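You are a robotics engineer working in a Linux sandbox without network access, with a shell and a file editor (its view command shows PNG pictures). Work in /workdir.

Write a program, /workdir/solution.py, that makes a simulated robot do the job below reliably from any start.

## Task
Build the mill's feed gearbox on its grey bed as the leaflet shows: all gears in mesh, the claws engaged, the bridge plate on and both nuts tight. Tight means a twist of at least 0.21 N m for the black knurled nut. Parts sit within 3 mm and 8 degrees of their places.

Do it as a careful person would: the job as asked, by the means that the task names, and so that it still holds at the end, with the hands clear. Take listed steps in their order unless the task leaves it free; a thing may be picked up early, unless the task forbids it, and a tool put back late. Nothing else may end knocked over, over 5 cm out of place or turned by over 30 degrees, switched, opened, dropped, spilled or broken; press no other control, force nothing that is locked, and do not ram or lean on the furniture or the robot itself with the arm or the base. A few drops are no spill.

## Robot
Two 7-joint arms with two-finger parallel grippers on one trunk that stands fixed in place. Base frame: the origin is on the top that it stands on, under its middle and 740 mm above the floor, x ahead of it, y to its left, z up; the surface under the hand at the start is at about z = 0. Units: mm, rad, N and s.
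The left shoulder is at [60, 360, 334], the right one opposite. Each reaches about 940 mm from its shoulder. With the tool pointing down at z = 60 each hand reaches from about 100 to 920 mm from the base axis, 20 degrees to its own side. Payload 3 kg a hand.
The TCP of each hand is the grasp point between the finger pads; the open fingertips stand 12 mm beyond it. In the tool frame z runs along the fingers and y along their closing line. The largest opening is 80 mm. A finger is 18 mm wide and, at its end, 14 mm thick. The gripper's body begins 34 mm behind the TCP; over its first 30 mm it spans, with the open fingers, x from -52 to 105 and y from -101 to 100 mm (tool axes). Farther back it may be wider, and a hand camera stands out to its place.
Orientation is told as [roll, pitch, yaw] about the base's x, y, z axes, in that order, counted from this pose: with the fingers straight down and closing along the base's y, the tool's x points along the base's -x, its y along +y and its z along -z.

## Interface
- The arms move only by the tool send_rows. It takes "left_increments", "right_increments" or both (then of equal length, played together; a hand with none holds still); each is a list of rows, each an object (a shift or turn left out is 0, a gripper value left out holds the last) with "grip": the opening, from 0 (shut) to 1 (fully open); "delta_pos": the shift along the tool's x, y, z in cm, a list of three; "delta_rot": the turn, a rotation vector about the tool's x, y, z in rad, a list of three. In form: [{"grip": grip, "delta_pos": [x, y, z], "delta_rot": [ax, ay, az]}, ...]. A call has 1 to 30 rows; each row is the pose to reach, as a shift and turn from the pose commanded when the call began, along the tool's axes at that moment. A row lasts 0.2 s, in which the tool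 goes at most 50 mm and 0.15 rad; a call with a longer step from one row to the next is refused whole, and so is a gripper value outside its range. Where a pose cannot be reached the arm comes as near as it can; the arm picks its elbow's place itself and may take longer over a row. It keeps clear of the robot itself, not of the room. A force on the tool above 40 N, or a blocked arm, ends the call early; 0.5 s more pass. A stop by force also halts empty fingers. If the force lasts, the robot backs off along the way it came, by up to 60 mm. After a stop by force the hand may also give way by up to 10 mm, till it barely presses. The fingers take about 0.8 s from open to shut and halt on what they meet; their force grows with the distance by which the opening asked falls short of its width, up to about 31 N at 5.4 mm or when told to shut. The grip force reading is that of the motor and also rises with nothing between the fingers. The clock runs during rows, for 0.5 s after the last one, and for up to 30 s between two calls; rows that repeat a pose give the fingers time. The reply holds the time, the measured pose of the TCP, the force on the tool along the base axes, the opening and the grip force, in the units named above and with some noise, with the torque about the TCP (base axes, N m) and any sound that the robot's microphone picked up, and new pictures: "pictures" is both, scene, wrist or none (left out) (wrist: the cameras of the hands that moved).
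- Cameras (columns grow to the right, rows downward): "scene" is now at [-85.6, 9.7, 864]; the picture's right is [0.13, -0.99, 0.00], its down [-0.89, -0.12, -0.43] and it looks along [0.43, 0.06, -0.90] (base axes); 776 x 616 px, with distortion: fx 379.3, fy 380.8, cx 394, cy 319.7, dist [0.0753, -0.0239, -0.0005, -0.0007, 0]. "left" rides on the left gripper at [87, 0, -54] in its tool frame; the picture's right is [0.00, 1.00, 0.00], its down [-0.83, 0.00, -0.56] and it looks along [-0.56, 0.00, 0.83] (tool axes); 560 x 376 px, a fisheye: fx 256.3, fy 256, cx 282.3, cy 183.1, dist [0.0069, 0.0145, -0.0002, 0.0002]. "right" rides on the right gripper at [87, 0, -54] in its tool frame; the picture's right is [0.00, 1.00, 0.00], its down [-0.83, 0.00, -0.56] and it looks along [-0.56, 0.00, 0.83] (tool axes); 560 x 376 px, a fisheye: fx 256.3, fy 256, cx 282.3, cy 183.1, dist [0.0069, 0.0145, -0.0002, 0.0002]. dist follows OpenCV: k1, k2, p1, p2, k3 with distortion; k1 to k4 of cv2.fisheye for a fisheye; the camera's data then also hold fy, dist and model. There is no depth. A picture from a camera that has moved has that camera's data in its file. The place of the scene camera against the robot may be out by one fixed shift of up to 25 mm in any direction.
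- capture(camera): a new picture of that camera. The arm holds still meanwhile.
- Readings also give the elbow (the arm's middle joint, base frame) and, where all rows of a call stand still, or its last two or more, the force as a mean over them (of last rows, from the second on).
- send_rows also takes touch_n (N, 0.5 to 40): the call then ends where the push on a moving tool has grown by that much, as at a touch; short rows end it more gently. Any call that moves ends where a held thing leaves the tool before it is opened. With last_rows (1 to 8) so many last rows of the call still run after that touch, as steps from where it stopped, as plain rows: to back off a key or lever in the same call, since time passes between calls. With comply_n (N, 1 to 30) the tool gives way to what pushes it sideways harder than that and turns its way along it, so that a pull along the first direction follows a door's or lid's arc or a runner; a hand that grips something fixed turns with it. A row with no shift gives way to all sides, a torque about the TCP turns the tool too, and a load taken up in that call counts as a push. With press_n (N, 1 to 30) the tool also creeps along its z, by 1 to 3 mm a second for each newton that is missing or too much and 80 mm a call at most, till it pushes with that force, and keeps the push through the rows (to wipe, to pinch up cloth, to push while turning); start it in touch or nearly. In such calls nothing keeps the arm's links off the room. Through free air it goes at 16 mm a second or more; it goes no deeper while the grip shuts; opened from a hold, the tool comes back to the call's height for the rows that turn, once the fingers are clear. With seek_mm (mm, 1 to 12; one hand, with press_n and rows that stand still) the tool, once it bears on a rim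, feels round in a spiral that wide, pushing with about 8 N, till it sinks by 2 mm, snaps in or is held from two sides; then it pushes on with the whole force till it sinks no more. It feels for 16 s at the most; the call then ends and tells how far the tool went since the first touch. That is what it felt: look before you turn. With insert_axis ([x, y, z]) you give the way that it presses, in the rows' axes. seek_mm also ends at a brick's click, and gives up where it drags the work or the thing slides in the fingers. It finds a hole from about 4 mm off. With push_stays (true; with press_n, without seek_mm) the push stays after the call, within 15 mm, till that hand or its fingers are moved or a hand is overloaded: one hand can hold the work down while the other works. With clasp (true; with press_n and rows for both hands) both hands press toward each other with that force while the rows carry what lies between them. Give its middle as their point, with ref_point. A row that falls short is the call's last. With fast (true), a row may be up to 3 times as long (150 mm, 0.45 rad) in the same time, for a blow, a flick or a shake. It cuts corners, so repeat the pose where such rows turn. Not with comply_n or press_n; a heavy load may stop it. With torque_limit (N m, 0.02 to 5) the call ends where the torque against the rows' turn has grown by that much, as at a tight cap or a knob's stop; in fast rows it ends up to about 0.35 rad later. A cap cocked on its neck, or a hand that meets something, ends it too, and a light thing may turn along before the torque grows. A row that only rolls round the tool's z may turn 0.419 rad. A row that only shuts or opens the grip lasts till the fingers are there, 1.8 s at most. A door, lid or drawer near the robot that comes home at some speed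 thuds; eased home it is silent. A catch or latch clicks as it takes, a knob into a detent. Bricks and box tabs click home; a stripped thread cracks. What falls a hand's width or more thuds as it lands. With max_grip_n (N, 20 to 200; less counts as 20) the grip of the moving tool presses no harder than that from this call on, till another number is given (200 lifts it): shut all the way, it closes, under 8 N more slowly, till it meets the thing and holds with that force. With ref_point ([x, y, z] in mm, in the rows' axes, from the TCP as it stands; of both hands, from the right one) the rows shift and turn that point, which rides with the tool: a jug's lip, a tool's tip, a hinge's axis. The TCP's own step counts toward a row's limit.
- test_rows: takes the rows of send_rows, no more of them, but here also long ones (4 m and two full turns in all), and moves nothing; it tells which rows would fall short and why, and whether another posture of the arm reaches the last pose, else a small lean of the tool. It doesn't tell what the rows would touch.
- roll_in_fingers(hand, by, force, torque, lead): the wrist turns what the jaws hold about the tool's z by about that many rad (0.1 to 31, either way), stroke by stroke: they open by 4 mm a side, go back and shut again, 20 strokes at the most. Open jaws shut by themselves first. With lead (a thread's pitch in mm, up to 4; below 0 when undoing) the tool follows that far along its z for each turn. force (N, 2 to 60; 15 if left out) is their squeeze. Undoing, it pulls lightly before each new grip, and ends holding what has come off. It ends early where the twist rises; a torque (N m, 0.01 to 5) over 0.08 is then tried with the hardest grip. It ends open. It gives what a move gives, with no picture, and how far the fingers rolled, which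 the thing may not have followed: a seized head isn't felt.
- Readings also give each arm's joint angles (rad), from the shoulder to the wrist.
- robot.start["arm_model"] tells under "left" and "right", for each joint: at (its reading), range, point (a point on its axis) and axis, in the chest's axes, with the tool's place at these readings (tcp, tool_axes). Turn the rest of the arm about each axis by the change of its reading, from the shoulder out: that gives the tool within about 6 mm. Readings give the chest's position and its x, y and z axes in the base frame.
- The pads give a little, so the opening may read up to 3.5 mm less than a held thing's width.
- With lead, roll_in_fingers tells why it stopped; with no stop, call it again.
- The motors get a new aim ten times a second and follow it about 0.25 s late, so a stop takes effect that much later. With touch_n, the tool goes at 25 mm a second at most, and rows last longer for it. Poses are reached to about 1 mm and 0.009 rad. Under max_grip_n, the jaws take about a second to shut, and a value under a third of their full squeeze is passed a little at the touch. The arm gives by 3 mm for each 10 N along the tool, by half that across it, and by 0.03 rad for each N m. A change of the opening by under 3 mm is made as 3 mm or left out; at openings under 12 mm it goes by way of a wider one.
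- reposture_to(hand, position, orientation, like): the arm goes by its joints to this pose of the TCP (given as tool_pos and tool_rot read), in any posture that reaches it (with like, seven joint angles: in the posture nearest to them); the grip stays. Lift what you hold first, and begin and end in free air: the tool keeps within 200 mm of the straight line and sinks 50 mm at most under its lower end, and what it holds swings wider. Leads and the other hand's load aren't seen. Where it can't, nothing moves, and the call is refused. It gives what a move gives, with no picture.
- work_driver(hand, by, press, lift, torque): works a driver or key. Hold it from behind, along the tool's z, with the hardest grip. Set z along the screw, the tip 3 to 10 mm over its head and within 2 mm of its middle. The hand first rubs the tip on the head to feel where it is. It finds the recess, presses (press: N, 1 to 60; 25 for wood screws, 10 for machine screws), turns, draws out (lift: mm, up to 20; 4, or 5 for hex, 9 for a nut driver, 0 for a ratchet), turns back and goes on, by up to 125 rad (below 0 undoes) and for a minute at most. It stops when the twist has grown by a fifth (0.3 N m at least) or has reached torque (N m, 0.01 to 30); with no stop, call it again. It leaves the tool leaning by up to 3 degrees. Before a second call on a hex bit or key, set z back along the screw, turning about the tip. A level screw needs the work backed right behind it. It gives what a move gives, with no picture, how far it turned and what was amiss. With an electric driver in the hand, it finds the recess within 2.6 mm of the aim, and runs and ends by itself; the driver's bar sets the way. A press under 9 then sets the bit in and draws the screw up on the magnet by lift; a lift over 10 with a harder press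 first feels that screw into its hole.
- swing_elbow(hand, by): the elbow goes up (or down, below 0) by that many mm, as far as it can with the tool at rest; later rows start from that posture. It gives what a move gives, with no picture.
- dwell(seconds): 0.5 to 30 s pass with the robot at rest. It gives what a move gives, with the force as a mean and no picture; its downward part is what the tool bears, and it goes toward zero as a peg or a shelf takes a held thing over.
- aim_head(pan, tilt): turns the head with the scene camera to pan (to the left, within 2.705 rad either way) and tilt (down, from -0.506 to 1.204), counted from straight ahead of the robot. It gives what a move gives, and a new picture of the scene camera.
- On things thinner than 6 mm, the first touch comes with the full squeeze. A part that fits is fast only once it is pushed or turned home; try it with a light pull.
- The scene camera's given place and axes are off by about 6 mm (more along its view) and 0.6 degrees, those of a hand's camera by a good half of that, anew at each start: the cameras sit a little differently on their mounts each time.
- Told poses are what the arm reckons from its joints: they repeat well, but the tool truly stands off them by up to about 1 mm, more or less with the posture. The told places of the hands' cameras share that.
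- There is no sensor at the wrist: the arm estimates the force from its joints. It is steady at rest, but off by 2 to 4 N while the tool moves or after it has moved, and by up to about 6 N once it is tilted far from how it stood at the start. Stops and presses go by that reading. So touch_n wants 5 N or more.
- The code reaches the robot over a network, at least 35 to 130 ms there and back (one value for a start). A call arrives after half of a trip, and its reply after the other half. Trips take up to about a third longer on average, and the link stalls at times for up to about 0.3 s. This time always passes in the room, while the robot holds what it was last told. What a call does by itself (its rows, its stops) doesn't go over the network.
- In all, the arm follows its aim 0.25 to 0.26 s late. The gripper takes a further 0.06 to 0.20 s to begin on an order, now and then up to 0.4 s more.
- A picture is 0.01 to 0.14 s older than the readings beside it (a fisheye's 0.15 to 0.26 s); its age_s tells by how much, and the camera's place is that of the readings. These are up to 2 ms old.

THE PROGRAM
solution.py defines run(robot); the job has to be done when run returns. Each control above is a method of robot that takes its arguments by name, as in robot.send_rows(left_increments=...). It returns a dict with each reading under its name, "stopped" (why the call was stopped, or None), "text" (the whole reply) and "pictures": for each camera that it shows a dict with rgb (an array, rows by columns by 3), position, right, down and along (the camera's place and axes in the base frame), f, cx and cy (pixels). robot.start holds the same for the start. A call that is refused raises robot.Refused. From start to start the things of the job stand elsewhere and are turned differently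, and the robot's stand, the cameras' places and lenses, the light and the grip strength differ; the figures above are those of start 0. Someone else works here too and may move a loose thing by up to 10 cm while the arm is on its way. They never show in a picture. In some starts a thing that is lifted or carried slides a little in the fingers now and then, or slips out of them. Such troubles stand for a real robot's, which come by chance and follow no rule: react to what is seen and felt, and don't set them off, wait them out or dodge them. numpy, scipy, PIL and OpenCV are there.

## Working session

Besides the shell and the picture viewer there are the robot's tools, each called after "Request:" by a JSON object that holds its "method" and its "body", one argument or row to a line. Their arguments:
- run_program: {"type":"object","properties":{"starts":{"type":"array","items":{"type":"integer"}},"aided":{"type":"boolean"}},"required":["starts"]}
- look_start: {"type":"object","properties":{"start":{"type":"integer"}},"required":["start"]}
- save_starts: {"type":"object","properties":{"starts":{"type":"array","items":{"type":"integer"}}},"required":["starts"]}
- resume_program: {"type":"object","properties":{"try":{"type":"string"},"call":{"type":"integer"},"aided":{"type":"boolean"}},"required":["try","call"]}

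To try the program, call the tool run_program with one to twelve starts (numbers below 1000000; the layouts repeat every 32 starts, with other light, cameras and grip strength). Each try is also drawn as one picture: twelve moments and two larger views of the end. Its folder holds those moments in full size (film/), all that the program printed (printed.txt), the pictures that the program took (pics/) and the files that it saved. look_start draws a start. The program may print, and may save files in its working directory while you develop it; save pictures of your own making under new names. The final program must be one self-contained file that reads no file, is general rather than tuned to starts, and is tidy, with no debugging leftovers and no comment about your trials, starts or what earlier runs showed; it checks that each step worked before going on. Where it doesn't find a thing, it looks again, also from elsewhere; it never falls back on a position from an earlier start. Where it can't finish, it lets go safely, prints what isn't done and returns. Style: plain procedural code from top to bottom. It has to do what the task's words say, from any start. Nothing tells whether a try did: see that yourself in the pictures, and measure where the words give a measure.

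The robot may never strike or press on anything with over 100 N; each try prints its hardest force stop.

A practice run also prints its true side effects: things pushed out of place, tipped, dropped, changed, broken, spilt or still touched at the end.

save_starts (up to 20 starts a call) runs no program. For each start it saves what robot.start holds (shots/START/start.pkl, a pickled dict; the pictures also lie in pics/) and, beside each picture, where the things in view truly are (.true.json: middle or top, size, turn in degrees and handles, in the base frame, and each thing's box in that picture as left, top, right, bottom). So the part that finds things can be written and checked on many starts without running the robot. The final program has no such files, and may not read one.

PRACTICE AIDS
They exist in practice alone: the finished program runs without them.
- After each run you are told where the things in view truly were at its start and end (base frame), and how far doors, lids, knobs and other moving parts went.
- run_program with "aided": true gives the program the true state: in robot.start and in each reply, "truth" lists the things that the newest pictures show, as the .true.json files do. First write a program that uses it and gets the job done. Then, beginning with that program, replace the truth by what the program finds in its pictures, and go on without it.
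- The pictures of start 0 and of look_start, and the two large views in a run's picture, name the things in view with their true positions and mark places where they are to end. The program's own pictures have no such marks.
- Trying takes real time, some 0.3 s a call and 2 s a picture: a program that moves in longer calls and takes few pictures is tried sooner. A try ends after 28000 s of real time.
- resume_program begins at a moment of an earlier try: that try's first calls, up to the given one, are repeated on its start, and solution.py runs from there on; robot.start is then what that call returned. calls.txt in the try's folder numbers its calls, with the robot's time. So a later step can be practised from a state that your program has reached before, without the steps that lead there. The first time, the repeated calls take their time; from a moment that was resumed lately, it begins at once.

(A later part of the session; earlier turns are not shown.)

```bash
cd /workdir && cat src/b_arm.py src/c_see.py src/d_fit.py
```

```text
# ---------------------------------------------------------------- the arms

def call(name, **arguments):
    reply = getattr(S['robot'], name)(**arguments)
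    if 'left_tool_pos' in reply:
        S['reading'] = reply
    if reply.get('stopped') and 'touch_n' not in arguments and 'torque_limit' not in arguments: log('   STOP', name, reply['stopped'][:150], [pose(h)[0] for h in HANDS])  #DBG
    if 'sound' in reply.get('text', ''): log('   SOUND', reply['text'][reply['text'].find('sound'):][:80])  #DBG
    return reply


def pose(hand):
    reading = S['reading']
    axes = Rotation.from_euler('xyz', reading[hand + '_tool_rot']).as_matrix() @ DOWNWARD
    return np.array(reading[hand + '_tool_pos']), axes


def opening(hand):
    return S['reading'][hand + '_gripper_width']


def shoulder(hand):
    return np.array(S['model'][hand]['point'][0]) + S['chest']


def around_shoulder(hand, inward, distance, z, tilt=0.):
    """The pose at that angle (toward the other arm) and distance from a shoulder, with the camera on the near side."""
    angle = SIDE[hand] * inward
    return at_height(shoulder(hand) + distance * heading(angle), z), tool_axes(angle, tilt)


def posture(hand, pos, axes):
    """The easiest joint angles for a pose and how strained they are, or None where there are none.
    They are sought over the last joint's range and both ways of the wrist. The left arm mirrors the right."""
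    mirror = np.array([1., SIDE[hand], 1.])
    tool_x, tool_y, tool_z = (axes * np.outer(mirror, mirror)).T
    q7 = np.tile(np.arange(-3.4, 1.85, .1), 2)[:, None]
    crank = np.sin(q7) * tool_y - np.cos(q7) * tool_x
    wrist = (pos - shoulder(hand)) * mirror - HAND_LENGTH * tool_z - WRIST_CRANK * crank

    bends = np.linspace(3.1, .5, 60)
    along = FOREARM + UPPER_ARM * np.cos(bends) + ELBOW_CRANK * np.sin(bends)
    across = ELBOW_CRANK * (np.cos(bends) - 1) - UPPER_ARM * np.sin(bends)
    span = np.sqrt(dot(wrist, wrist))
    q4, along, across = (np.interp(span, np.hypot(along, across), table) for table in (bends, along, across))

    ratio = along / np.hypot(dot(wrist, crank), dot(wrist, tool_z))
    way = np.repeat([-1, 1], len(q7) // 2)[:, None]
    q6 = wrap(np.arctan2(dot(wrist, crank), dot(wrist, tool_z)) + way * np.arccos(np.minimum(ratio, 1)))
    forearm = np.cos(q6) * tool_z + np.sin(q6) * crank
    fore_x = (wrist - along * forearm) / across
    upper, upper_x = np.cos(q4) * forearm - np.sin(q4) * fore_x, np.sin(q4) * forearm + np.cos(q4) * fore_x
    wrist_x = np.sin(q6) * tool_z - np.cos(q6) * crank
    q5 = np.arctan2(dot(wrist_x, np.cross(forearm, fore_x)), dot(wrist_x, fore_x))
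    lean = np.where(dot(upper * (1, 1, 0), wrist) < 0, -1, 1)
    q1 = np.arctan2(lean * upper[:, 1:2], lean * upper[:, :1])
    q2 = lean * np.arccos(np.clip(upper[:, 2:], -1, 1))
    hinge = heading(q1[:, 0] + np.pi / 2)
    q3 = np.arctan2(dot(upper_x, hinge), dot(upper_x, np.cross(hinge, upper)))

    joints = np.hstack([q1, q2, q3, q4, q5, q6, q7])
    low, high = np.transpose(S['model'][hand]['range'])
    elbow_height = UPPER_ARM * upper[:, 2] + ELBOW_CRANK * upper_x[:, 2]
    valid = ((joints > low + .035) & (joints < high - .035)).all(1) & (ratio[:, 0] < 1) & (q4[:, 0] > .62)
    valid &= (elbow_height > 0) & (np.abs(q5[:, 0]) < 1.7) & (wrist[:, 2] + shoulder(hand)[2] > 150)
    if not valid.any():
        return None
    twisted = np.abs(q5) * (1.5 + 200 * np.maximum(q4 - 2.9, 0))
    strain = (320 - elbow_height) / 80 + (twisted + .15 * (q7 + .7) ** 2 + 6 * np.maximum(np.abs(q4 - 1.9) - .9, 0))[:, 0]
    best = np.where(valid, strain, np.inf).argmin()
    return joints[best], strain[best]


def tool_pose(hand, joints):
    model = S['model'][hand]
    pos, axes = np.array(model['tcp']), np.transpose(model['tool_axes'])
    for point, axis, angle in list(zip(model['point'], model['axis'], joints - model['at']))[::-1]:
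        pos, axes = point + turn(axis, angle) @ (pos - point), turn(axis, angle) @ axes
    return pos + S['chest'], axes


def check_hold(hand):
    held = S['held']
    if held and held['hand'] == hand:
        if 'left the tool' in (S['reading']['stopped'] or '') or opening(hand) < held['width'] - 5:
            raise Dropped


def jump(hand, pos, axes):
    """Goes to a pose by the joints, if the way is clear. Tells whether it got there."""
    found = posture(hand, pos, axes)
    if found is None or not way_is_clear(hand, found[0]):
        return False
    try:
        reply = call('reposture_to', hand=hand, position=pos.tolist(), like=found[0].tolist(),
                     orientation=Rotation.from_matrix(axes @ DOWNWARD).as_euler('xyz').tolist())
    except S['robot'].Refused as refusal:
        log('   refused', hand, pose(hand)[0], pos, np.array(S['reading'][hand + '_joint angles']), found[0], refusal)  #DBG
        return False
    arrived = not reply['stopped'] and np.linalg.norm(pose(hand)[0] - pos) < 5
    S['aim'][hand] = (pos, axes) if arrived else pose(hand)
    check_hold(hand)
    return arrived


def row_to(hand, pos, axes, share=1.):
    start, start_axes = S['aim'][hand]
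    return dict(delta_pos=(share * start_axes.T @ (pos - start) / 10).tolist(),
                delta_rot=(share * turn_vector(start_axes.T @ axes)).tolist())


def can_reach(hand, *poses):
    """Whether the hand can go straight from one of these poses to the next."""
    text = call('test_rows', **{hand + '_increments': [row_to(hand, *goal) for goal in poses]})['text']
    if 'fall short' in text: log('   test_rows', hand, poses[-1][0], text[text.find('row '):][:110])  #DBG
    return 'fall short' not in text


def has_posture(hand, pos, axes):
    """Whether the robot has any posture for that pose which is clear of its own body."""
    return 'no clear posture' not in call('test_rows', **{hand + '_increments': [row_to(hand, pos, axes)]})['text']


def move(hand, pos=None, axes=None, width=None, step=40., rest=0, **options):
    """Goes straight to a pose in steps, sets the opening, and then holds still for some rows. Tells whether it got there."""
    start, start_axes = S['aim'][hand]
    pos = start if pos is None else pos
    axes = start_axes if axes is None else axes
    steps = max(np.linalg.norm(pos - start) / step, np.linalg.norm(turn_vector(start_axes.T @ axes)) / .12)
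    count = int(np.clip(np.ceil(steps), 1, 30 - rest))
    rows = [row_to(hand, pos, axes, min(number / count, 1)) for number in range(1, count + rest + 1)]
    if width is not None:
        rows = [dict(row, grip=float(np.clip(width / 80, 0, 1))) for row in rows]
    reply = call('send_rows', **{hand + '_increments': rows}, **options)
    arrived = not reply['stopped'] and np.linalg.norm(pose(hand)[0] - pos) < 4
    S['aim'][hand] = (pos, axes) if arrived and 'press_n' not in options else pose(hand)
    check_hold(hand)
    return arrived


def set_opening(hand, width):
    move(hand, width=width, rest=3)


def rise(hand, z=APPROACH_HEIGHT):
    pos = S['aim'][hand][0]
    if pos[2] < z - 1:
        move(hand, at_height(pos, z))


def look(hand):
    move(hand, rest=1, pictures='wrist')
    keep(hand, S['reading']['pictures'][hand])  #DBG
    return make_view(hand, S['reading']['pictures'][hand], *pose(hand))


# ---------------------------------------------------------------- pictures

def make_view(hand, picture, pos, axes):
    """A hand camera's picture, with its colours told against those of the green mat."""
    logs = np.log(cv2.GaussianBlur(picture['rgb'].astype(np.float32), (0, 0), .7) + 4)
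    smooth = cv2.GaussianBlur(logs, (0, 0), 2)
    green = (2 * smooth[..., 1] - smooth[..., 0] - smooth[..., 2] > .28) & (smooth[..., 1] > 3.3)
    green[:, :40] = green[:, -40:] = green[310:] = False
    if green.sum() > 8000 or hand not in S['mat']:
        S['mat'][hand] = np.median(smooth[green] if green.any() else smooth.reshape(-1, 3), 0)
    logs -= S['mat'][hand]
    colours = np.dstack([logs.mean(2), logs[..., 0] - logs[..., 1], logs[..., 2] - logs[..., 1]])
    view = dict(hand=hand, pos=pos, axes=axes, colours=colours, dist=np.array(picture['dist']),
                focal=np.array([picture['f'], picture['fy']]), centre=np.array([picture['cx'], picture['cy']]))
    view['open'] = open_pixels(view)
    return view


def camera_place(view):
    pos, axes = S['mount'][view['hand']]
    return view['pos'] + view['axes'] @ pos, view['axes'] @ axes


def project(view, points):
    pos, axes = camera_place(view)
    seen = (points - pos) @ axes
    off = np.hypot(seen[..., 0], seen[..., 1]) + 1e-9
    angle = np.arctan2(off, seen[..., 2])
    bent = angle * np.polyval(np.r_[view['dist'][::-1], 1.], angle ** 2)
    return seen[..., :2] * (bent / off)[..., None] * view['focal'] + view['centre']


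def open_pixels(view):
    """The part of the picture that is inside the lens and not hidden by the hand."""
    mask = np.zeros(view['colours'].shape[:2], np.float32)
    cv2.circle(mask, np.int32(view['centre']), 275, 1, -1)
    mask[:2] = mask[308:] = 0
    inner = S['reading'][view['hand'] + '_gripper_width'] / 2
    for side in (-1, 1):
        corners = np.array([(x, side * y, z) for x in (-14, 14)
                            for y, z in ((inner - 4, 16), (inner + 18, 16), (inner + 31, -20), (inner - 4, -34))])
        outline = cv2.convexHull(np.int32(project(view, view['pos'] + corners @ view['axes'].T)))
        cv2.fillConvexPoly(mask, outline, 0)
    return mask


def sample(image, pixels):
    flat = np.float32(pixels).reshape(-1, pixels.shape[-2], 2)
    values = cv2.remap(image, flat[..., 0], flat[..., 1], cv2.INTER_LINEAR)
    return values.reshape(pixels.shape[:-1] + image.shape[2:])


def likeness(view, colour):
    middle, spread = COLOURS[colour]
    return np.exp(-.5 * (((view['colours'] - np.float32(middle)) / np.float32(spread)) ** 2).sum(2))


def shows(view, point, radius):
    return sample(view['open'], project(view, point + radius * RING)).mean() > .9


# ---------------------------------------------------------------- finding things by their colour

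def mosaic(views, colour, grid, z):
    """How much the level z looks like that colour, mostly as the nearest views show it."""
    total, weight = np.zeros((2,) + grid.shape[:2], np.float32)
    points = grid + z * UP
    for view in views:
        pixels = project(view, points)
        distance = np.linalg.norm(points - camera_place(view)[0], axis=2)
        share = np.float32(sample(view['open'], pixels) * (400 / np.maximum(distance, 300)) ** 6)
        total += share * sample(likeness(view, colour), pixels)
        weight += share
    return total / (weight + .01)


def mean_over(image, mask):
    return cv2.filter2D(image, -1, np.float32(mask) / max(mask.sum(), 1), borderType=cv2.BORDER_CONSTANT)


def round_scores(views, kind, grid):
    """For each place, how much a standing part of that kind seems to be there."""
    part, cell = THINGS[kind], grid[1, 0, 0] - grid[0, 0, 0]
    inner, outer, z = part['face']
    reach = cell * np.ceil((outer + 12) / cell)
    radius = np.linalg.norm(floor_grid((0, 0), reach, reach, cell), axis=2)
    top = mosaic(views, part['colour'], grid, z)
    score = mean_over(top, (radius >= inner) & (radius <= outer))
    score -= .8 * mean_over(top, (radius > outer + 5) & (radius < outer + 11))
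    score -= .4 * mean_over(top, radius < min(inner, 8.5) - 2)
    return score


def long_scores(views, kind, grid, yaws):
    """For each place, how much a flat thing of that kind seems to be there, and how it is turned."""
    size, cell = np.array(THINGS[kind]['size']), grid[1, 0, 0] - grid[0, 0, 0]
    reach = cell * np.ceil((size[0] / 2 + 20) / cell)
    around = floor_grid((0, 0), reach, reach, cell)
    top = mosaic(views, THINGS[kind]['colour'], grid, size[2])
    scores = []
    for yaw in yaws:
        out = np.abs(around @ turn(UP, yaw))[..., :2] - size[:2] / 2
        beside, beyond = (out[..., 0] < 0) & (abs(out[..., 1] - 6) < 4), (out[..., 1] < 0) & (abs(out[..., 0] - 6) < 4)
        scores.append(mean_over(top, out.max(2) < 0) - .5 * mean_over(top, beside) - .3 * mean_over(top, beyond))
    return np.max(scores, 0), np.array(yaws)[np.argmax(scores, 0)]


def peaks(score, grid, count, spacing=20.):
    """The best places of a score map, as (score, place, index)."""
    score, found = score.copy(), []
    for _ in range(count):
        index = np.unravel_index(score.argmax(), score.shape)
        found.append((float(score[index]), grid[index].copy(), index))
        score[np.linalg.norm(grid - grid[index], axis=2) < spacing] = -9
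    return found


# ---------------------------------------------------------------- measuring things by their edges

def best_place(score, centre, directions, reach, steps=(1., .3, .1)):
    """Searches along these directions, from coarse to fine, for the place with the highest score."""
    for step in steps:
        count = np.ceil(reach / step)
        offsets = np.stack(np.meshgrid(*[np.arange(-count, count + 1) * step] * len(directions)), -1)
        places = centre + offsets.reshape(-1, len(directions)) @ np.array(directions)
        scores = score(places)
        centre, reach = places[scores.argmax()], step
    return centre, float(scores.max())


def change_between(view, before, after):
    """The change of colour from one set of pixels to another, zero where they are hidden."""
    change = sample(view['colours'], after) - sample(view['colours'], before)
    return change * (sample(view['open'], before) * sample(view['open'], after) > .99)[..., None]


def edge_strength(view, before, after):
    return np.tanh(np.linalg.norm(change_between(view, before, after) * np.float32([1., 1.5, 1.5]), axis=-1) / .3)


def find_hole(view, near, radius, reach):
    """The middle of a dark round hole in a level face, and its contrast."""
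    pixel_size = np.linalg.norm(near - camera_place(view)[0]) / view['focal'][0]
    for margin in (.4 * radius, pixel_size):
        def darkness(places):
            inside, outside = (project(view, places[:, None] + r * RING) for r in (radius - margin, radius + margin))
            return change_between(view, inside, outside)[..., 0].mean(1)
        near, contrast = best_place(darkness, near, LEVEL, reach)
        reach = 1.
    return near, contrast


def outline(thing, eye):
    """Points on those edges of a round thing that show from the eye, counted from its foot, and the edges' directions."""
    shape, axes = THINGS[thing['kind']], axes_of(thing)
    eye = (eye - thing['place']) @ axes
    points = [radius * RING + z * UP for radius, z in shape['rims']]
    directions = [np.cross(UP, RING)] * len(points)
    for radius, bottom, top in shape['body']:
        heights = np.arange(bottom + 3, top - 2, 3.)[:, None] * UP
        for side in (-1, 1):
            points.append(heights + radius * heading(bearing(eye) + side * np.arccos(radius / max(np.hypot(*eye[:2]), radius))))
            directions.append(np.tile(UP, (len(heights), 1)))
    points, directions = np.vstack(points), np.vstack(directions)
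    rays = points[:, None] + np.arange(2., 60., 1.5)[:, None] * eye / np.linalg.norm(eye)
    off_axis, along = np.hypot(rays[..., 0], rays[..., 1]), rays[..., 2]
    hidden = np.any([(off_axis < radius - .5) & (along > bottom + .5) & (along < top - 1) for radius, bottom, top in shape['body']], (0, 2))
    return points[~hidden] @ axes.T, directions[~hidden] @ axes.T


def fit_edges(views, thing, directions, reach):
    """The place, within reach along these directions, at which a round thing's edges show best, and how well."""
    outlines = []
    for view in views:
        points, along = outline(thing, camera_place(view)[0])
        along = project(view, thing['place'] + points + along) - project(view, thing['place'] + points)
        outlines.append((view, points, along[:, ::-1] * (1, -1) / (np.linalg.norm(along, axis=1, keepdims=True) + 1e-9)))

    def sharpness(places):
        scores = []
        for view, points, across in outlines:
            pixels = project(view, places[:, None] + points)
            scores.append(edge_strength(view, pixels - across, pixels + across).mean(1))
        return np.min(scores, 0)
    return best_place(sharpness, thing['place'], directions, reach)


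def fit_plate(view, plate):
    """Measures the plate's place, and which way round it lies, by its holes. Tells whether enough of them showed."""
    holes = [(along - BED_MIDDLE, HOLE_RADIUS) for along in AXLE_PLACES] + [(along - BED_MIDDLE, 4.3) for along in STUD_PLACES]
    top = plate['place'] + height_of('plate') * UP
    for yaw in (plate['yaw'], plate['yaw'] + np.pi):
        found = [(along, *find_hole(view, top + along * heading(yaw), radius, 6.)) for along, radius in holes]
        found = [(along, *place) for along, place, contrast in found if contrast > .3]
        if len(found) >= 3:
            alongs, places = np.array(found)[:, :1], np.array(found)[:, 1:]
            line = heading(bearing(((alongs - alongs.mean()) * places).sum(0)))
            middles = places - alongs * line
            log('   plate holes', alongs.ravel(), np.ptp(middles, axis=0))  #DBG
            if np.ptp(middles, axis=0).max() < 2.5:
                plate.update(place=at_height(np.median(middles, 0), plate['place'][2]), yaw=bearing(line))
                return True
    return False
```

```bash
cd /workdir && cat src/e_survey.py src/y_dbg.py src/z_drop.py; cat tmp/g.sh tmp/st2.py tmp/fm.py; cat tmp/mock.py tmp/seq.py
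```

```text
# ---------------------------------------------------------------- looking round

def look_round(hand, spots):
    views = []
    for spot in spots:
        pos, axes = around_shoulder(hand, *spot)
        if S['bed'] and abs(pos[1] - S['bed'][hand][1]) > KIT_REACH + 100:
            continue
        if travel(hand, pos, axes):
            views.append(look(hand))
    return views


def look_over_bench():
    return [view for hand in S['hands'] for view in look_round(hand, NEAR_SPOTS + FAR_SPOTS)]


def find_bed():
    grid = floor_grid((300, 0), 300, 900, 3.)
    for shift in (0., .25):
        for hand in HANDS:
            S['views'] += look_round(hand, [(inward + shift, *rest) for inward, *rest in NEAR_SPOTS])
        scores, yaws = long_scores(S['views'], 'bed', grid, np.pi / 2 + np.arange(-.5, .51, .05))
        score, place, index = peaks(scores, grid, 1)[0]
        log('bed', score, place, yaws[index])  #DBG
        if score > .4:
            S['bed'] = {hand: np.r_[place[:2], yaws[index]] for hand in HANDS}
            return
    raise Stuck('the bed was not found')


def fit_mount(hand, views):
    """Fits how a camera really sits on its hand, and where the bed is, to the bed's holes in these views."""
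    def misses(values, sightings):
        S['mount'][hand] = MOUNT[0] + values[:3], MOUNT[1] @ cv2.Rodrigues(values[3:6])[0]
        S['bed'][hand] = values[6:]
        errors = [project(view, on_bed(hand, along, BED_TOP)) - pixel for view, along, pixel in sightings]
        return np.r_[np.ravel(errors) / .3, values[:3] / 4, values[3:6] / .008]

    values = np.r_[np.zeros(6), S['bed'][hand]]
    for reach in (22., 8., 3.):
        sightings = []
        for view in views:
            for along in AXLE_PLACES:
                place, contrast = find_hole(view, on_bed(hand, along, BED_TOP), HOLE_RADIUS, reach)
                if contrast > .12 and sample(view['open'], project(view, place + 8 * RING)).min() > .99:
                    sightings.append((view, along, project(view, place)))
        if len(sightings) < 9:
            return False
        values = least_squares(misses, values, loss='soft_l1', x_scale='jac', args=(sightings,)).x
    errors = np.abs(misses(values, sightings)[:-6]) * .3
    log('mount', hand, len(sightings), values[:3], values[3:6] * 1000, values[6:8], round(values[8], 4), 'px', np.percentile(errors, [50, 90, 100]))  #DBG
    return np.median(errors) < .5


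def orient_bed(hand, views):
    """The studs stand at unequal distances from the middle axle; they tell which end of the bed is which."""
    evidence = [sum(fit_edges([view], dict(kind='stud', place=on_bed(hand, way * along, BED_TOP), yaw=0., lean=0.), LEVEL, 1.)[1]
                    for view in views for along in STUD_PLACES) for way in (1, -1)]
    log('studs', hand, evidence)  #DBG
    if evidence[1] > evidence[0]:
        S['bed'][hand] = S['bed'][hand] + (0., 0., np.pi)


def calibrate(hand):
    """Looks at the bed's holes from places along it, with the hand turned all ways. Tells whether the fit is good."""
    views = []
    for shift in (0., .35):
        for twist, along, z in ((-1.8, -70, 145), (-1.1, 70, 215), (-.4, 70, 145), (.3, -70, 215),
                                (1., -70, 145), (1.7, 70, 145), (2.4, 0, 215), (3., 0, 145)):
            line = on_bed(hand, along) - shoulder(hand)
            pos, axes = around_shoulder(hand, SIDE[hand] * bearing(line), np.clip(np.hypot(*line[:2]), 340, 740), z)
            if travel(hand, pos, turn(UP, SIDE[hand] * (twist + shift)) @ axes):
                views.append(look(hand))
        if fit_mount(hand, views):
            orient_bed(hand, views)
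            S['views'] += views[1::2]
            return True
    return False


def survey():
    """Finds the bed, calibrates the arms that reach it, and takes pictures of all the bench around it."""
    find_bed()
    for hand in HANDS[::-1]:
        if apart(on_bed(hand, 0.), shoulder(hand)) < 800 and calibrate(hand):
            S['hands'].append(hand)
            S['views'] += look_round(hand, FAR_SPOTS)
    if not S['hands']:
        raise Stuck("the bed's holes could not be measured")
    S['views'] = [view for view in S['views'] if view['hand'] in S['hands']]


# ---------------------------------------------------------------- what stands where

def best_spot(views, kind, grid, others, near=None):
    """The likeliest place on the grid for a loose thing of that kind, clear of the others, as (score, place, yaw)."""
    if is_flat(kind):
        scores, yaws = long_scores(views, kind, grid, np.arange(0, np.pi, .05))
    else:
        scores, yaws = round_scores(views, kind, grid), np.zeros(grid.shape[:2])
    for other in others:
        scores[footprint(other, grid, 7.)] = -1
    scores[np.abs(grid[..., 1] - on_bed(S['hands'][0], 0.)[1]) > KIT_REACH] -= .3
    if near is not None:
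        scores[np.linalg.norm(grid - near, axis=2) > 9] = -1
    score, place, index = peaks(scores, grid, 1)[0]
    return score, place, yaws[index]


def take_stock():
    """Lists the bed and the kit's parts, the most distinct kinds first."""
    hand = S['hands'][0]
    for kind in ('bed', 'lugs'):
        add_thing(kind, on_bed(hand, BED_MIDDLE), S['bed'][hand][2], loose=False)
    for along in STUD_PLACES:
        add_thing('stud', on_bed(hand, along, BED_TOP), loose=False)
    grid = floor_grid((290, S['bed'][hand][1]), 290, KIT_REACH + 60, 2.)
    for kind in ('stand', 'plate', 'cream gear', 'steel gear', 'brass gear', 'bush', 'bush', 'bush',
                 'pillar', 'pillar', 'spacer', 'black gear', 'nut', 'nut'):
        score, place, yaw = best_spot(S['views'], kind, grid, S['things'])
        add_thing(kind, place, yaw)
        log('stock', kind, place, '%.2f' % score, 'err %.1f' % terr(S['things'][-1]))  #DBG
        if kind == 'stand':
            for along in STAND_PLACES:
                add_thing('axle', at_height(place + along * heading(yaw), STAND_FLOOR))
    S['stock'] = [dict(thing) for thing in S['things']]


def map_clutter():
    """Whatever else hides the mat from all sides is in the way, and so is the wall. Leaflets lean away from their foot."""
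    cell, levels = 8., np.array([3., 15., 28., 42., 56., 70., 90., 115., 145., 180., 220.])
    bed = on_bed(S['hands'][0], 0.)
    grid = floor_grid((480, bed[1]), 256, KIT_REACH + 200, cell)
    points = grid + levels[:, None, None, None] * UP
    solid = np.ones(points.shape[:-1], bool)
    for view in S['views']:
        mat = cv2.erode(np.float32(likeness(view, 'mat') > .2) * view['open'], np.ones((3, 3)))
        solid &= sample(mat, project(view, points)) < .5
    solid[5:] = np.logical_and.accumulate(solid[5:])
    for thing in S['things']:
        solid[:, footprint(thing, grid, 22.)] = False
    for hand in HANDS:
        solid[3:, np.linalg.norm(grid - at_height(shoulder(hand), 0), axis=2) < 260] = False
    height = (solid * (1.15 * levels + 6)[:, None, None]).max(0)
    beyond_mat = (grid[..., 0] <= 480) & (np.convolve(solid[0].all(0), np.ones(11), 'same') > 0)
    height[beyond_mat] = np.minimum(height[beyond_mat], 60.)
    for row in np.flatnonzero(grid[:, 0, 0] > 480):
        height[row] = np.minimum(height[row], height[row - 1] + 1.45 * cell + 4 * (height[row - 1] == 0))
    layers = [grid[height > z] + np.minimum(height[height > z], z + 20)[:, None] * UP for z in np.arange(0., 270., 20.)]
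    wall = [(bed[0] + WALL_DISTANCE, y, z) for y in np.arange(-1000., 1000., 25.) for z in np.arange(0., 600., 25.)]
    S['clutter'] = np.vstack(layers + [wall])
    S['height'] = (grid, height)  #DBG


np.set_printoptions(precision=2, suppress=True, linewidth=200)
D = dict(n=0, tag='v', truth={}, log=None, held=False, aided=False)
def log(*a):
    if D['log'] is None: D['log'] = open('log.txt', 'w')
    print(*a, file=D['log'], flush=True)
def keep(hand, picture):
    r = S['reading']
    for t in r.get('truth') or []:
        D['truth'][(t['name'], *t['centre'][:2])] = t
    pickle.dump(dict(pic=picture, truth=r.get('truth'), pose=pose(hand), hand=hand, mount=S['mount'][hand], bed=S['bed'].get(hand), info=D.get('info'),
                     things=S['things'], mat=S['mat'].get(hand),
                     r={k: v for k, v in r.items() if k not in ('pictures', 'truth')}), open(f"v{D['n']:03d}_{D['tag']}.pkl", 'wb'))
    D['n'] += 1


NM={'flanged bush':'bush','short spacer':'spacer','blue pillar':'pillar','black knurled nut':'nut','bridge plate':'plate','steel axle':'axle','axle stand':'stand'}
def terr(thing, T=None):
    T = T or D['truth'].values()
    return min([apart(middle_of(thing), t['centre']) for t in T if NM.get(t['name'], t['name']) == thing['kind']] or [-1])
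def save(name):
    log('SAVE', name, 't', S['reading']['t'])
    pickle.dump({k: v for k, v in S.items() if k not in ('robot', 'views', 'reading')}, open(name + '.state', 'wb'))
def restore(robot, path):
    S.update(pickle.load(open('/workdir/runs/' + path + '.state', 'rb')), robot=robot, reading=robot.start, views=[])


def tr(goal, kind):
    return [(t['centre'],t['foot_top_z'],t['tilt'],t['yaw']) for t in S['reading'].get('truth') or [] if apart(t['centre'],goal)<12 and NM.get(t['name'],t['name'])==kind]
def held_error(hand):
    kind=S['held']['thing']['kind']; pos,axes=pose(hand)
    T=[t for t in S['reading'].get('truth') or [] if NM.get(t['name'],t['name'])==kind and np.linalg.norm(t['centre']-pos)<90]
    if T:
        e=turn(UP,yaw_of(axes)).T@(T[0]['centre']-held_foot(hand)-UP*height_of(kind)/2)
        log('   SLID' if np.abs(e).max()>1.8 or T[0]['tilt']>1.5 and kind!='steel gear' else '   held',kind,e,'tilt',T[0]['tilt'],'width %.1f'%(opening(hand)-S['held']['width']))


def lost_truth(thing):
    known = [o for o in others_than(thing) if o['kind'] == thing['kind']]
    return [(t['centre'], t['tilt']) for t in S['reading'].get('truth') or [] if NM.get(t['name'], t['name']) == thing['kind'] and all(apart(t['centre'], middle_of(o)) > 8 for o in known)]


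_rise = rise
RNG = np.random.default_rng()
P_DROP = .45
def rise(hand, z=APPROACH_HEIGHT):
    held = S['held']
    if held and not held.get('judged'):
        held['judged'] = True
        thing = held['thing']
        if not thing.get('was_dropped') and RNG.random() < P_DROP:
            thing['was_dropped'] = True
            pos = S['aim'][hand][0]
            up = RNG.uniform(15, 110)
            log('LET FALL', thing['kind'], 'from %.0f' % up)
            move(hand, at_height(pos, pos[2] + up))
            if up > 25 and RNG.random() < .4:
                move(hand, S['aim'][hand][0] + 12 * heading(RNG.uniform(0, 7)))
            S['held'] = None
            set_opening(hand, held['width'] + 4)
            S['held'] = held
            set_opening(hand, 0.)
    _rise(hand, z)
for d in "$@"; do echo == $d; grep -E "LET FALL|DROPPED|CANDIDATE|FAILED|MOVED|put down|refused|ON PIN|turned|STOP|SOUND|SLID|PLATE|lean [1-9].* cost" $d/log.txt | grep -v "it sank and bears" | sed 's/; the commanded pose.*//; s/stopped in row [0-9]* ([a-z]* hand)://; s/1\.5707963267948966/1.57/; s/3\.141592653589793/3.14/; s/  */ /g' | cut -c1-170 | head -${N:-40}; done
import glob,re,collections,sys,numpy as np
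R=collections.defaultdict(list)
for f in sorted(glob.glob('runs/%s*/log.txt'%(sys.argv[1] if len(sys.argv)>1 else '04[0-9]'))):
    cur=None
    for l in open(f):
        m=re.match(r"\('(.*?)', (\S+), (\S+)\) (\w+) \((?:np.float64\()?([-\d.]+)",l)
        if m: cur=[m[1],float(m[3]),f[5:-8].replace('_start','/'),float(m[5]),[]]; continue
        if cur is None: continue
        m=re.match(r'   (down|SEEK) \[(.*?)\](.*)',l)
        if m:
            p=np.array(m[2].split(),float); cur[4].append(('S' if 'sank' in m[3] else 'N' if m[1]=='SEEK' else '')+'%.1f'%(p[2]-cur[1]))
        if l.startswith('   put down'): cur=None
        elif l.startswith('SAVE step') or 'DROPPED' in l: R[cur[0]].append(cur); cur=None
for k,v in R.items():
    if k=='nut': continue
    print(k,len(v),'clean',sum(len(c[4])==1 for c in v))
    for c in v:
        if len(c[4])>1: print('   ',c[2],'t%.2f'%c[3],' '.join(c[4]))
exec(open('/workdir/tmp/lv.py').read())
import re,os
rows=[]
for d in sorted(glob.glob('/workdir/runs/04[0-9]_start*')):
    if not os.path.exists(d+'/log.txt') or '   gone' not in open(d+'/log.txt').read(): continue
    S.update(pickle.load(open(d+'/survey.state','rb')))
    for f in sorted(glob.glob(d+'/v*_high_*.pkl')):
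        v=lv(f); S['things']=v['d']['things']; T=v['d']['truth']; eye=camera_place(v)[0]
        for th in S['things']:
            if not th['loose'] or th['lean'] or th['place'][2]>0 or apart(th['place'],v['pos'])>260 or not shows(v,th['place']+20*UP,15.): continue
            others,grid=[o for o in others_than(th) if o['kind']!='axle'],floor_grid(th['place'],130,130,2.)
            here=best_spot([v],th['kind'],grid,others,th['place'])
            rows.append((th['kind'],apart(th['place'],eye),here[0],terr(th,T)))
            if here[0]<.25:
                sc,pl,_=best_spot([v],th['kind'],grid,others)
                print(f[14:],th['kind'],'dist %.0f here %.2f off %.1f'%rows[-1][1:],'px',project(v,th['place']+40*UP).round(),'-> %.2f dist %.0f err %.1f'%(sc,apart(pl,eye),terr(dict(th,place=pl),T)),flush=True)
pickle.dump(rows,open('/workdir/tmp/fm.pkl','wb'))
import sys,pickle,time
exec(open('/workdir/solution.py').read())
log=print
def load(path):
    S.clear(); S.update(pickle.load(open(path,'rb'))); S['reading']={}; S['views']=[]
def show(p): return p and ('%.1f'%p[0],p[2],p[3]['name'],'later',np.array(p[3]['later']),p[4])
exec(open('/workdir/tmp/mock.py').read())
import glob,re,collections
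L=collections.defaultdict(list)
for f in sorted(glob.glob('/workdir/runs/0[3-9]*/survey.state')):
    m=re.search(r'runs/(\d+)_start(\d+)',f); L[int(m[2])%32].append(f)
def d(p,th): return '%s %s '%(th['kind'][:6],th['place'][:2].round())+('NONE' if p is None else '%.0f %s t%.2f%s'%(p[0],p[2][0],p[3]['tilt'],'' if p[4] else ' detour'))
for k in ([int(a) for a in sys.argv[1:]] or sorted(L)):
    load(L[k][-1]); S['held']=None; S['unreached']=set(); out=[]; t0=time.time()
    for kind,n in {s[0]:n for n,s in enumerate(STEPS) if s[0]!='axle'}.items():
        for th in loose_parts(kind):
            p=best_plan(STEPS[n],[th],STEPS[:n])
            if not p or p[0]>30:
                now=best_plan(STEPS[n],[th]); out.append('EARLY '+d(p,th)+' now '+d(now,th))
                if now: th['place']=free_places(now[2],th,obstacles(now[2],th,STEPS[:-3]),[0.])[0][0]; th['yaw']=0.
    for step in STEPS:
        p=best_plan(step,loose_parts(step[0])); th=p[1] if p else loose_parts(step[0])[0]
        if not p or p[0]>16 or not p[4]: out.append(d(p,th))
        th.update(place=on_bed(S['hands'][0],step[1],step[2]),yaw=S['bed'][S['hands'][0]][2],loose=False)
    print('L%d'%k,'%.0fs'%(time.time()-t0),'; '.join(out),flush=True)
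```

```bash
cd /workdir && python3 tmp/st2.py 04[0-4] 2>&1 | cut -c1-200 | head -150
```

```text
axle 110 clean 102
    040/101 t0.00 25.0 S14.8 14.7 S-0.2 0.0
    040/108 t0.20 11.9 N-3.4 -3.2
bush 102 clean 98
    040/104 t0.00 2.0 N0.9 0.9
    042/116 t0.00 2.9 N1.3 1.3
black gear 32 clean 32
steel gear 31 clean 12
    040/100 t0.20 8.8 S0.5 0.2
    040/104 t0.00 8.2 S0.9 0.7
    040/105 t0.00 8.4 S-0.1 0.0
    040/106 t0.00 7.4 S0.3 0.4
    040/107 t0.00 9.3 S0.0 -0.1
    040/108 t0.00 8.1 S-0.2 -0.1
    040/112 t0.00 8.9 S0.1 -0.4
    040/96 t0.00 7.2 S0.8 0.5
    040/99 t0.00 7.9 S0.0 -0.3
    042/115 t0.00 7.0 S-0.3 -0.3
    042/119 t0.00 7.0 S0.4 0.5
    042/120 t0.00 8.5 S0.1 0.0
    042/122 t0.00 10.8 10.6 S4.5 1.3
    042/123 t0.00 7.6 S-0.2 0.0
    042/140 t0.00 8.6 S0.0 -0.1
    044/101 t0.00 9.6 S0.1 0.0
    044/116 t0.00 10.2 S0.4 0.7
    044/126 t0.00 9.3 S0.3 0.3
    044/140 t0.00 8.4 S-0.3 -0.5
spacer 28 clean 28
brass gear 27 clean 8
    040/100 t0.00 28.5 S9.5 9.3 N10.2 10.0 9.6 12.4 S8.4 4.5 5.4 5.2 5.1 4.8 N3.9 4.0
    040/104 t0.00 6.6 N7.5 7.6 6.9 9.1 N-0.2 0.0
    040/105 t0.00 4.9 -0.2
    040/106 t0.00 18.2 S0.5 0.0
    040/112 t0.00 24.2 S11.3 7.4 S-0.7 -0.8
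    040/113 t0.20 5.1 5.1 4.8 5.0 5.0 0.0
    040/96 t0.00 4.7 0.0
    042/115 t0.00 5.1 -0.2
    042/118 t0.00 5.0 4.8 -0.1
    042/121 t0.00 5.0 5.0 -0.1
    042/122 t0.00 5.1 0.0
    042/123 t0.00 17.3 S4.5 4.4 4.4 -0.7
    044/104 t0.00 5.1 5.2 0.2
    044/111 t-0.35 8.4 N3.8 4.0 4.1 7.0 6.8 6.8 7.6
    044/116 t0.00 3.9 3.9 4.1 4.0 3.9 4.0 N2.4 2.2
    044/117 t0.20 5.1 5.1 0.3
    044/125 t0.00 4.8 4.7 -0.2
    044/127 t0.00 5.0 5.3 -0.2
    044/132 t0.00 6.6 N2.2 2.2 N2.3 1.9
cream gear 27 clean 16
    040/105 t0.00 7.7 S-0.6 -0.6
    040/112 t0.00 8.9 S0.0 0.0
    040/99 t0.00 3.8 N2.7 2.5 2.3 3.2 2.8 3.3 2.8 2.9 3.1
    042/118 t0.00 7.9 S-0.5 -0.6
    042/122 t0.00 7.9 S-0.2 -0.2
    042/123 t0.00 6.6 S-2.9 -1.8
    044/104 t0.00 8.6 S0.3 0.0
    044/114 t0.00 6.9 S1.3 1.3
    044/116 t0.00 9.5 S3.8 3.8 S4.1 3.9 3.8 4.2 4.3 4.2 3.8 4.1 4.0
    044/117 t0.20 8.2 S-0.5 -0.5
    044/125 t0.35 7.9 S-0.7 -0.8
pillar 55 clean 50
    040/100 t0.00 7.8 N5.8 6.7
    040/96 t0.00 20.9 N-0.3 -0.1
    044/101 t0.00 2.8 S2.6 2.8
    044/117 t0.35 39.2 N31.1 30.0 N29.9 24.7 N13.9 14.1 N14.2 11.5 N8.6 7.3
plate 27 clean 23
    044/111 t0.00 2.7 S2.5 2.6 2.6 2.7 3.0 2.7
    044/114 t0.00 11.8 S7.8 8.2 N7.3 7.8 10.3 11.7 12.1 12.2 S-1.0 -1.1
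    044/132 t0.00 2.8 S2.8 2.3 2.7 2.7 2.7 2.2
```

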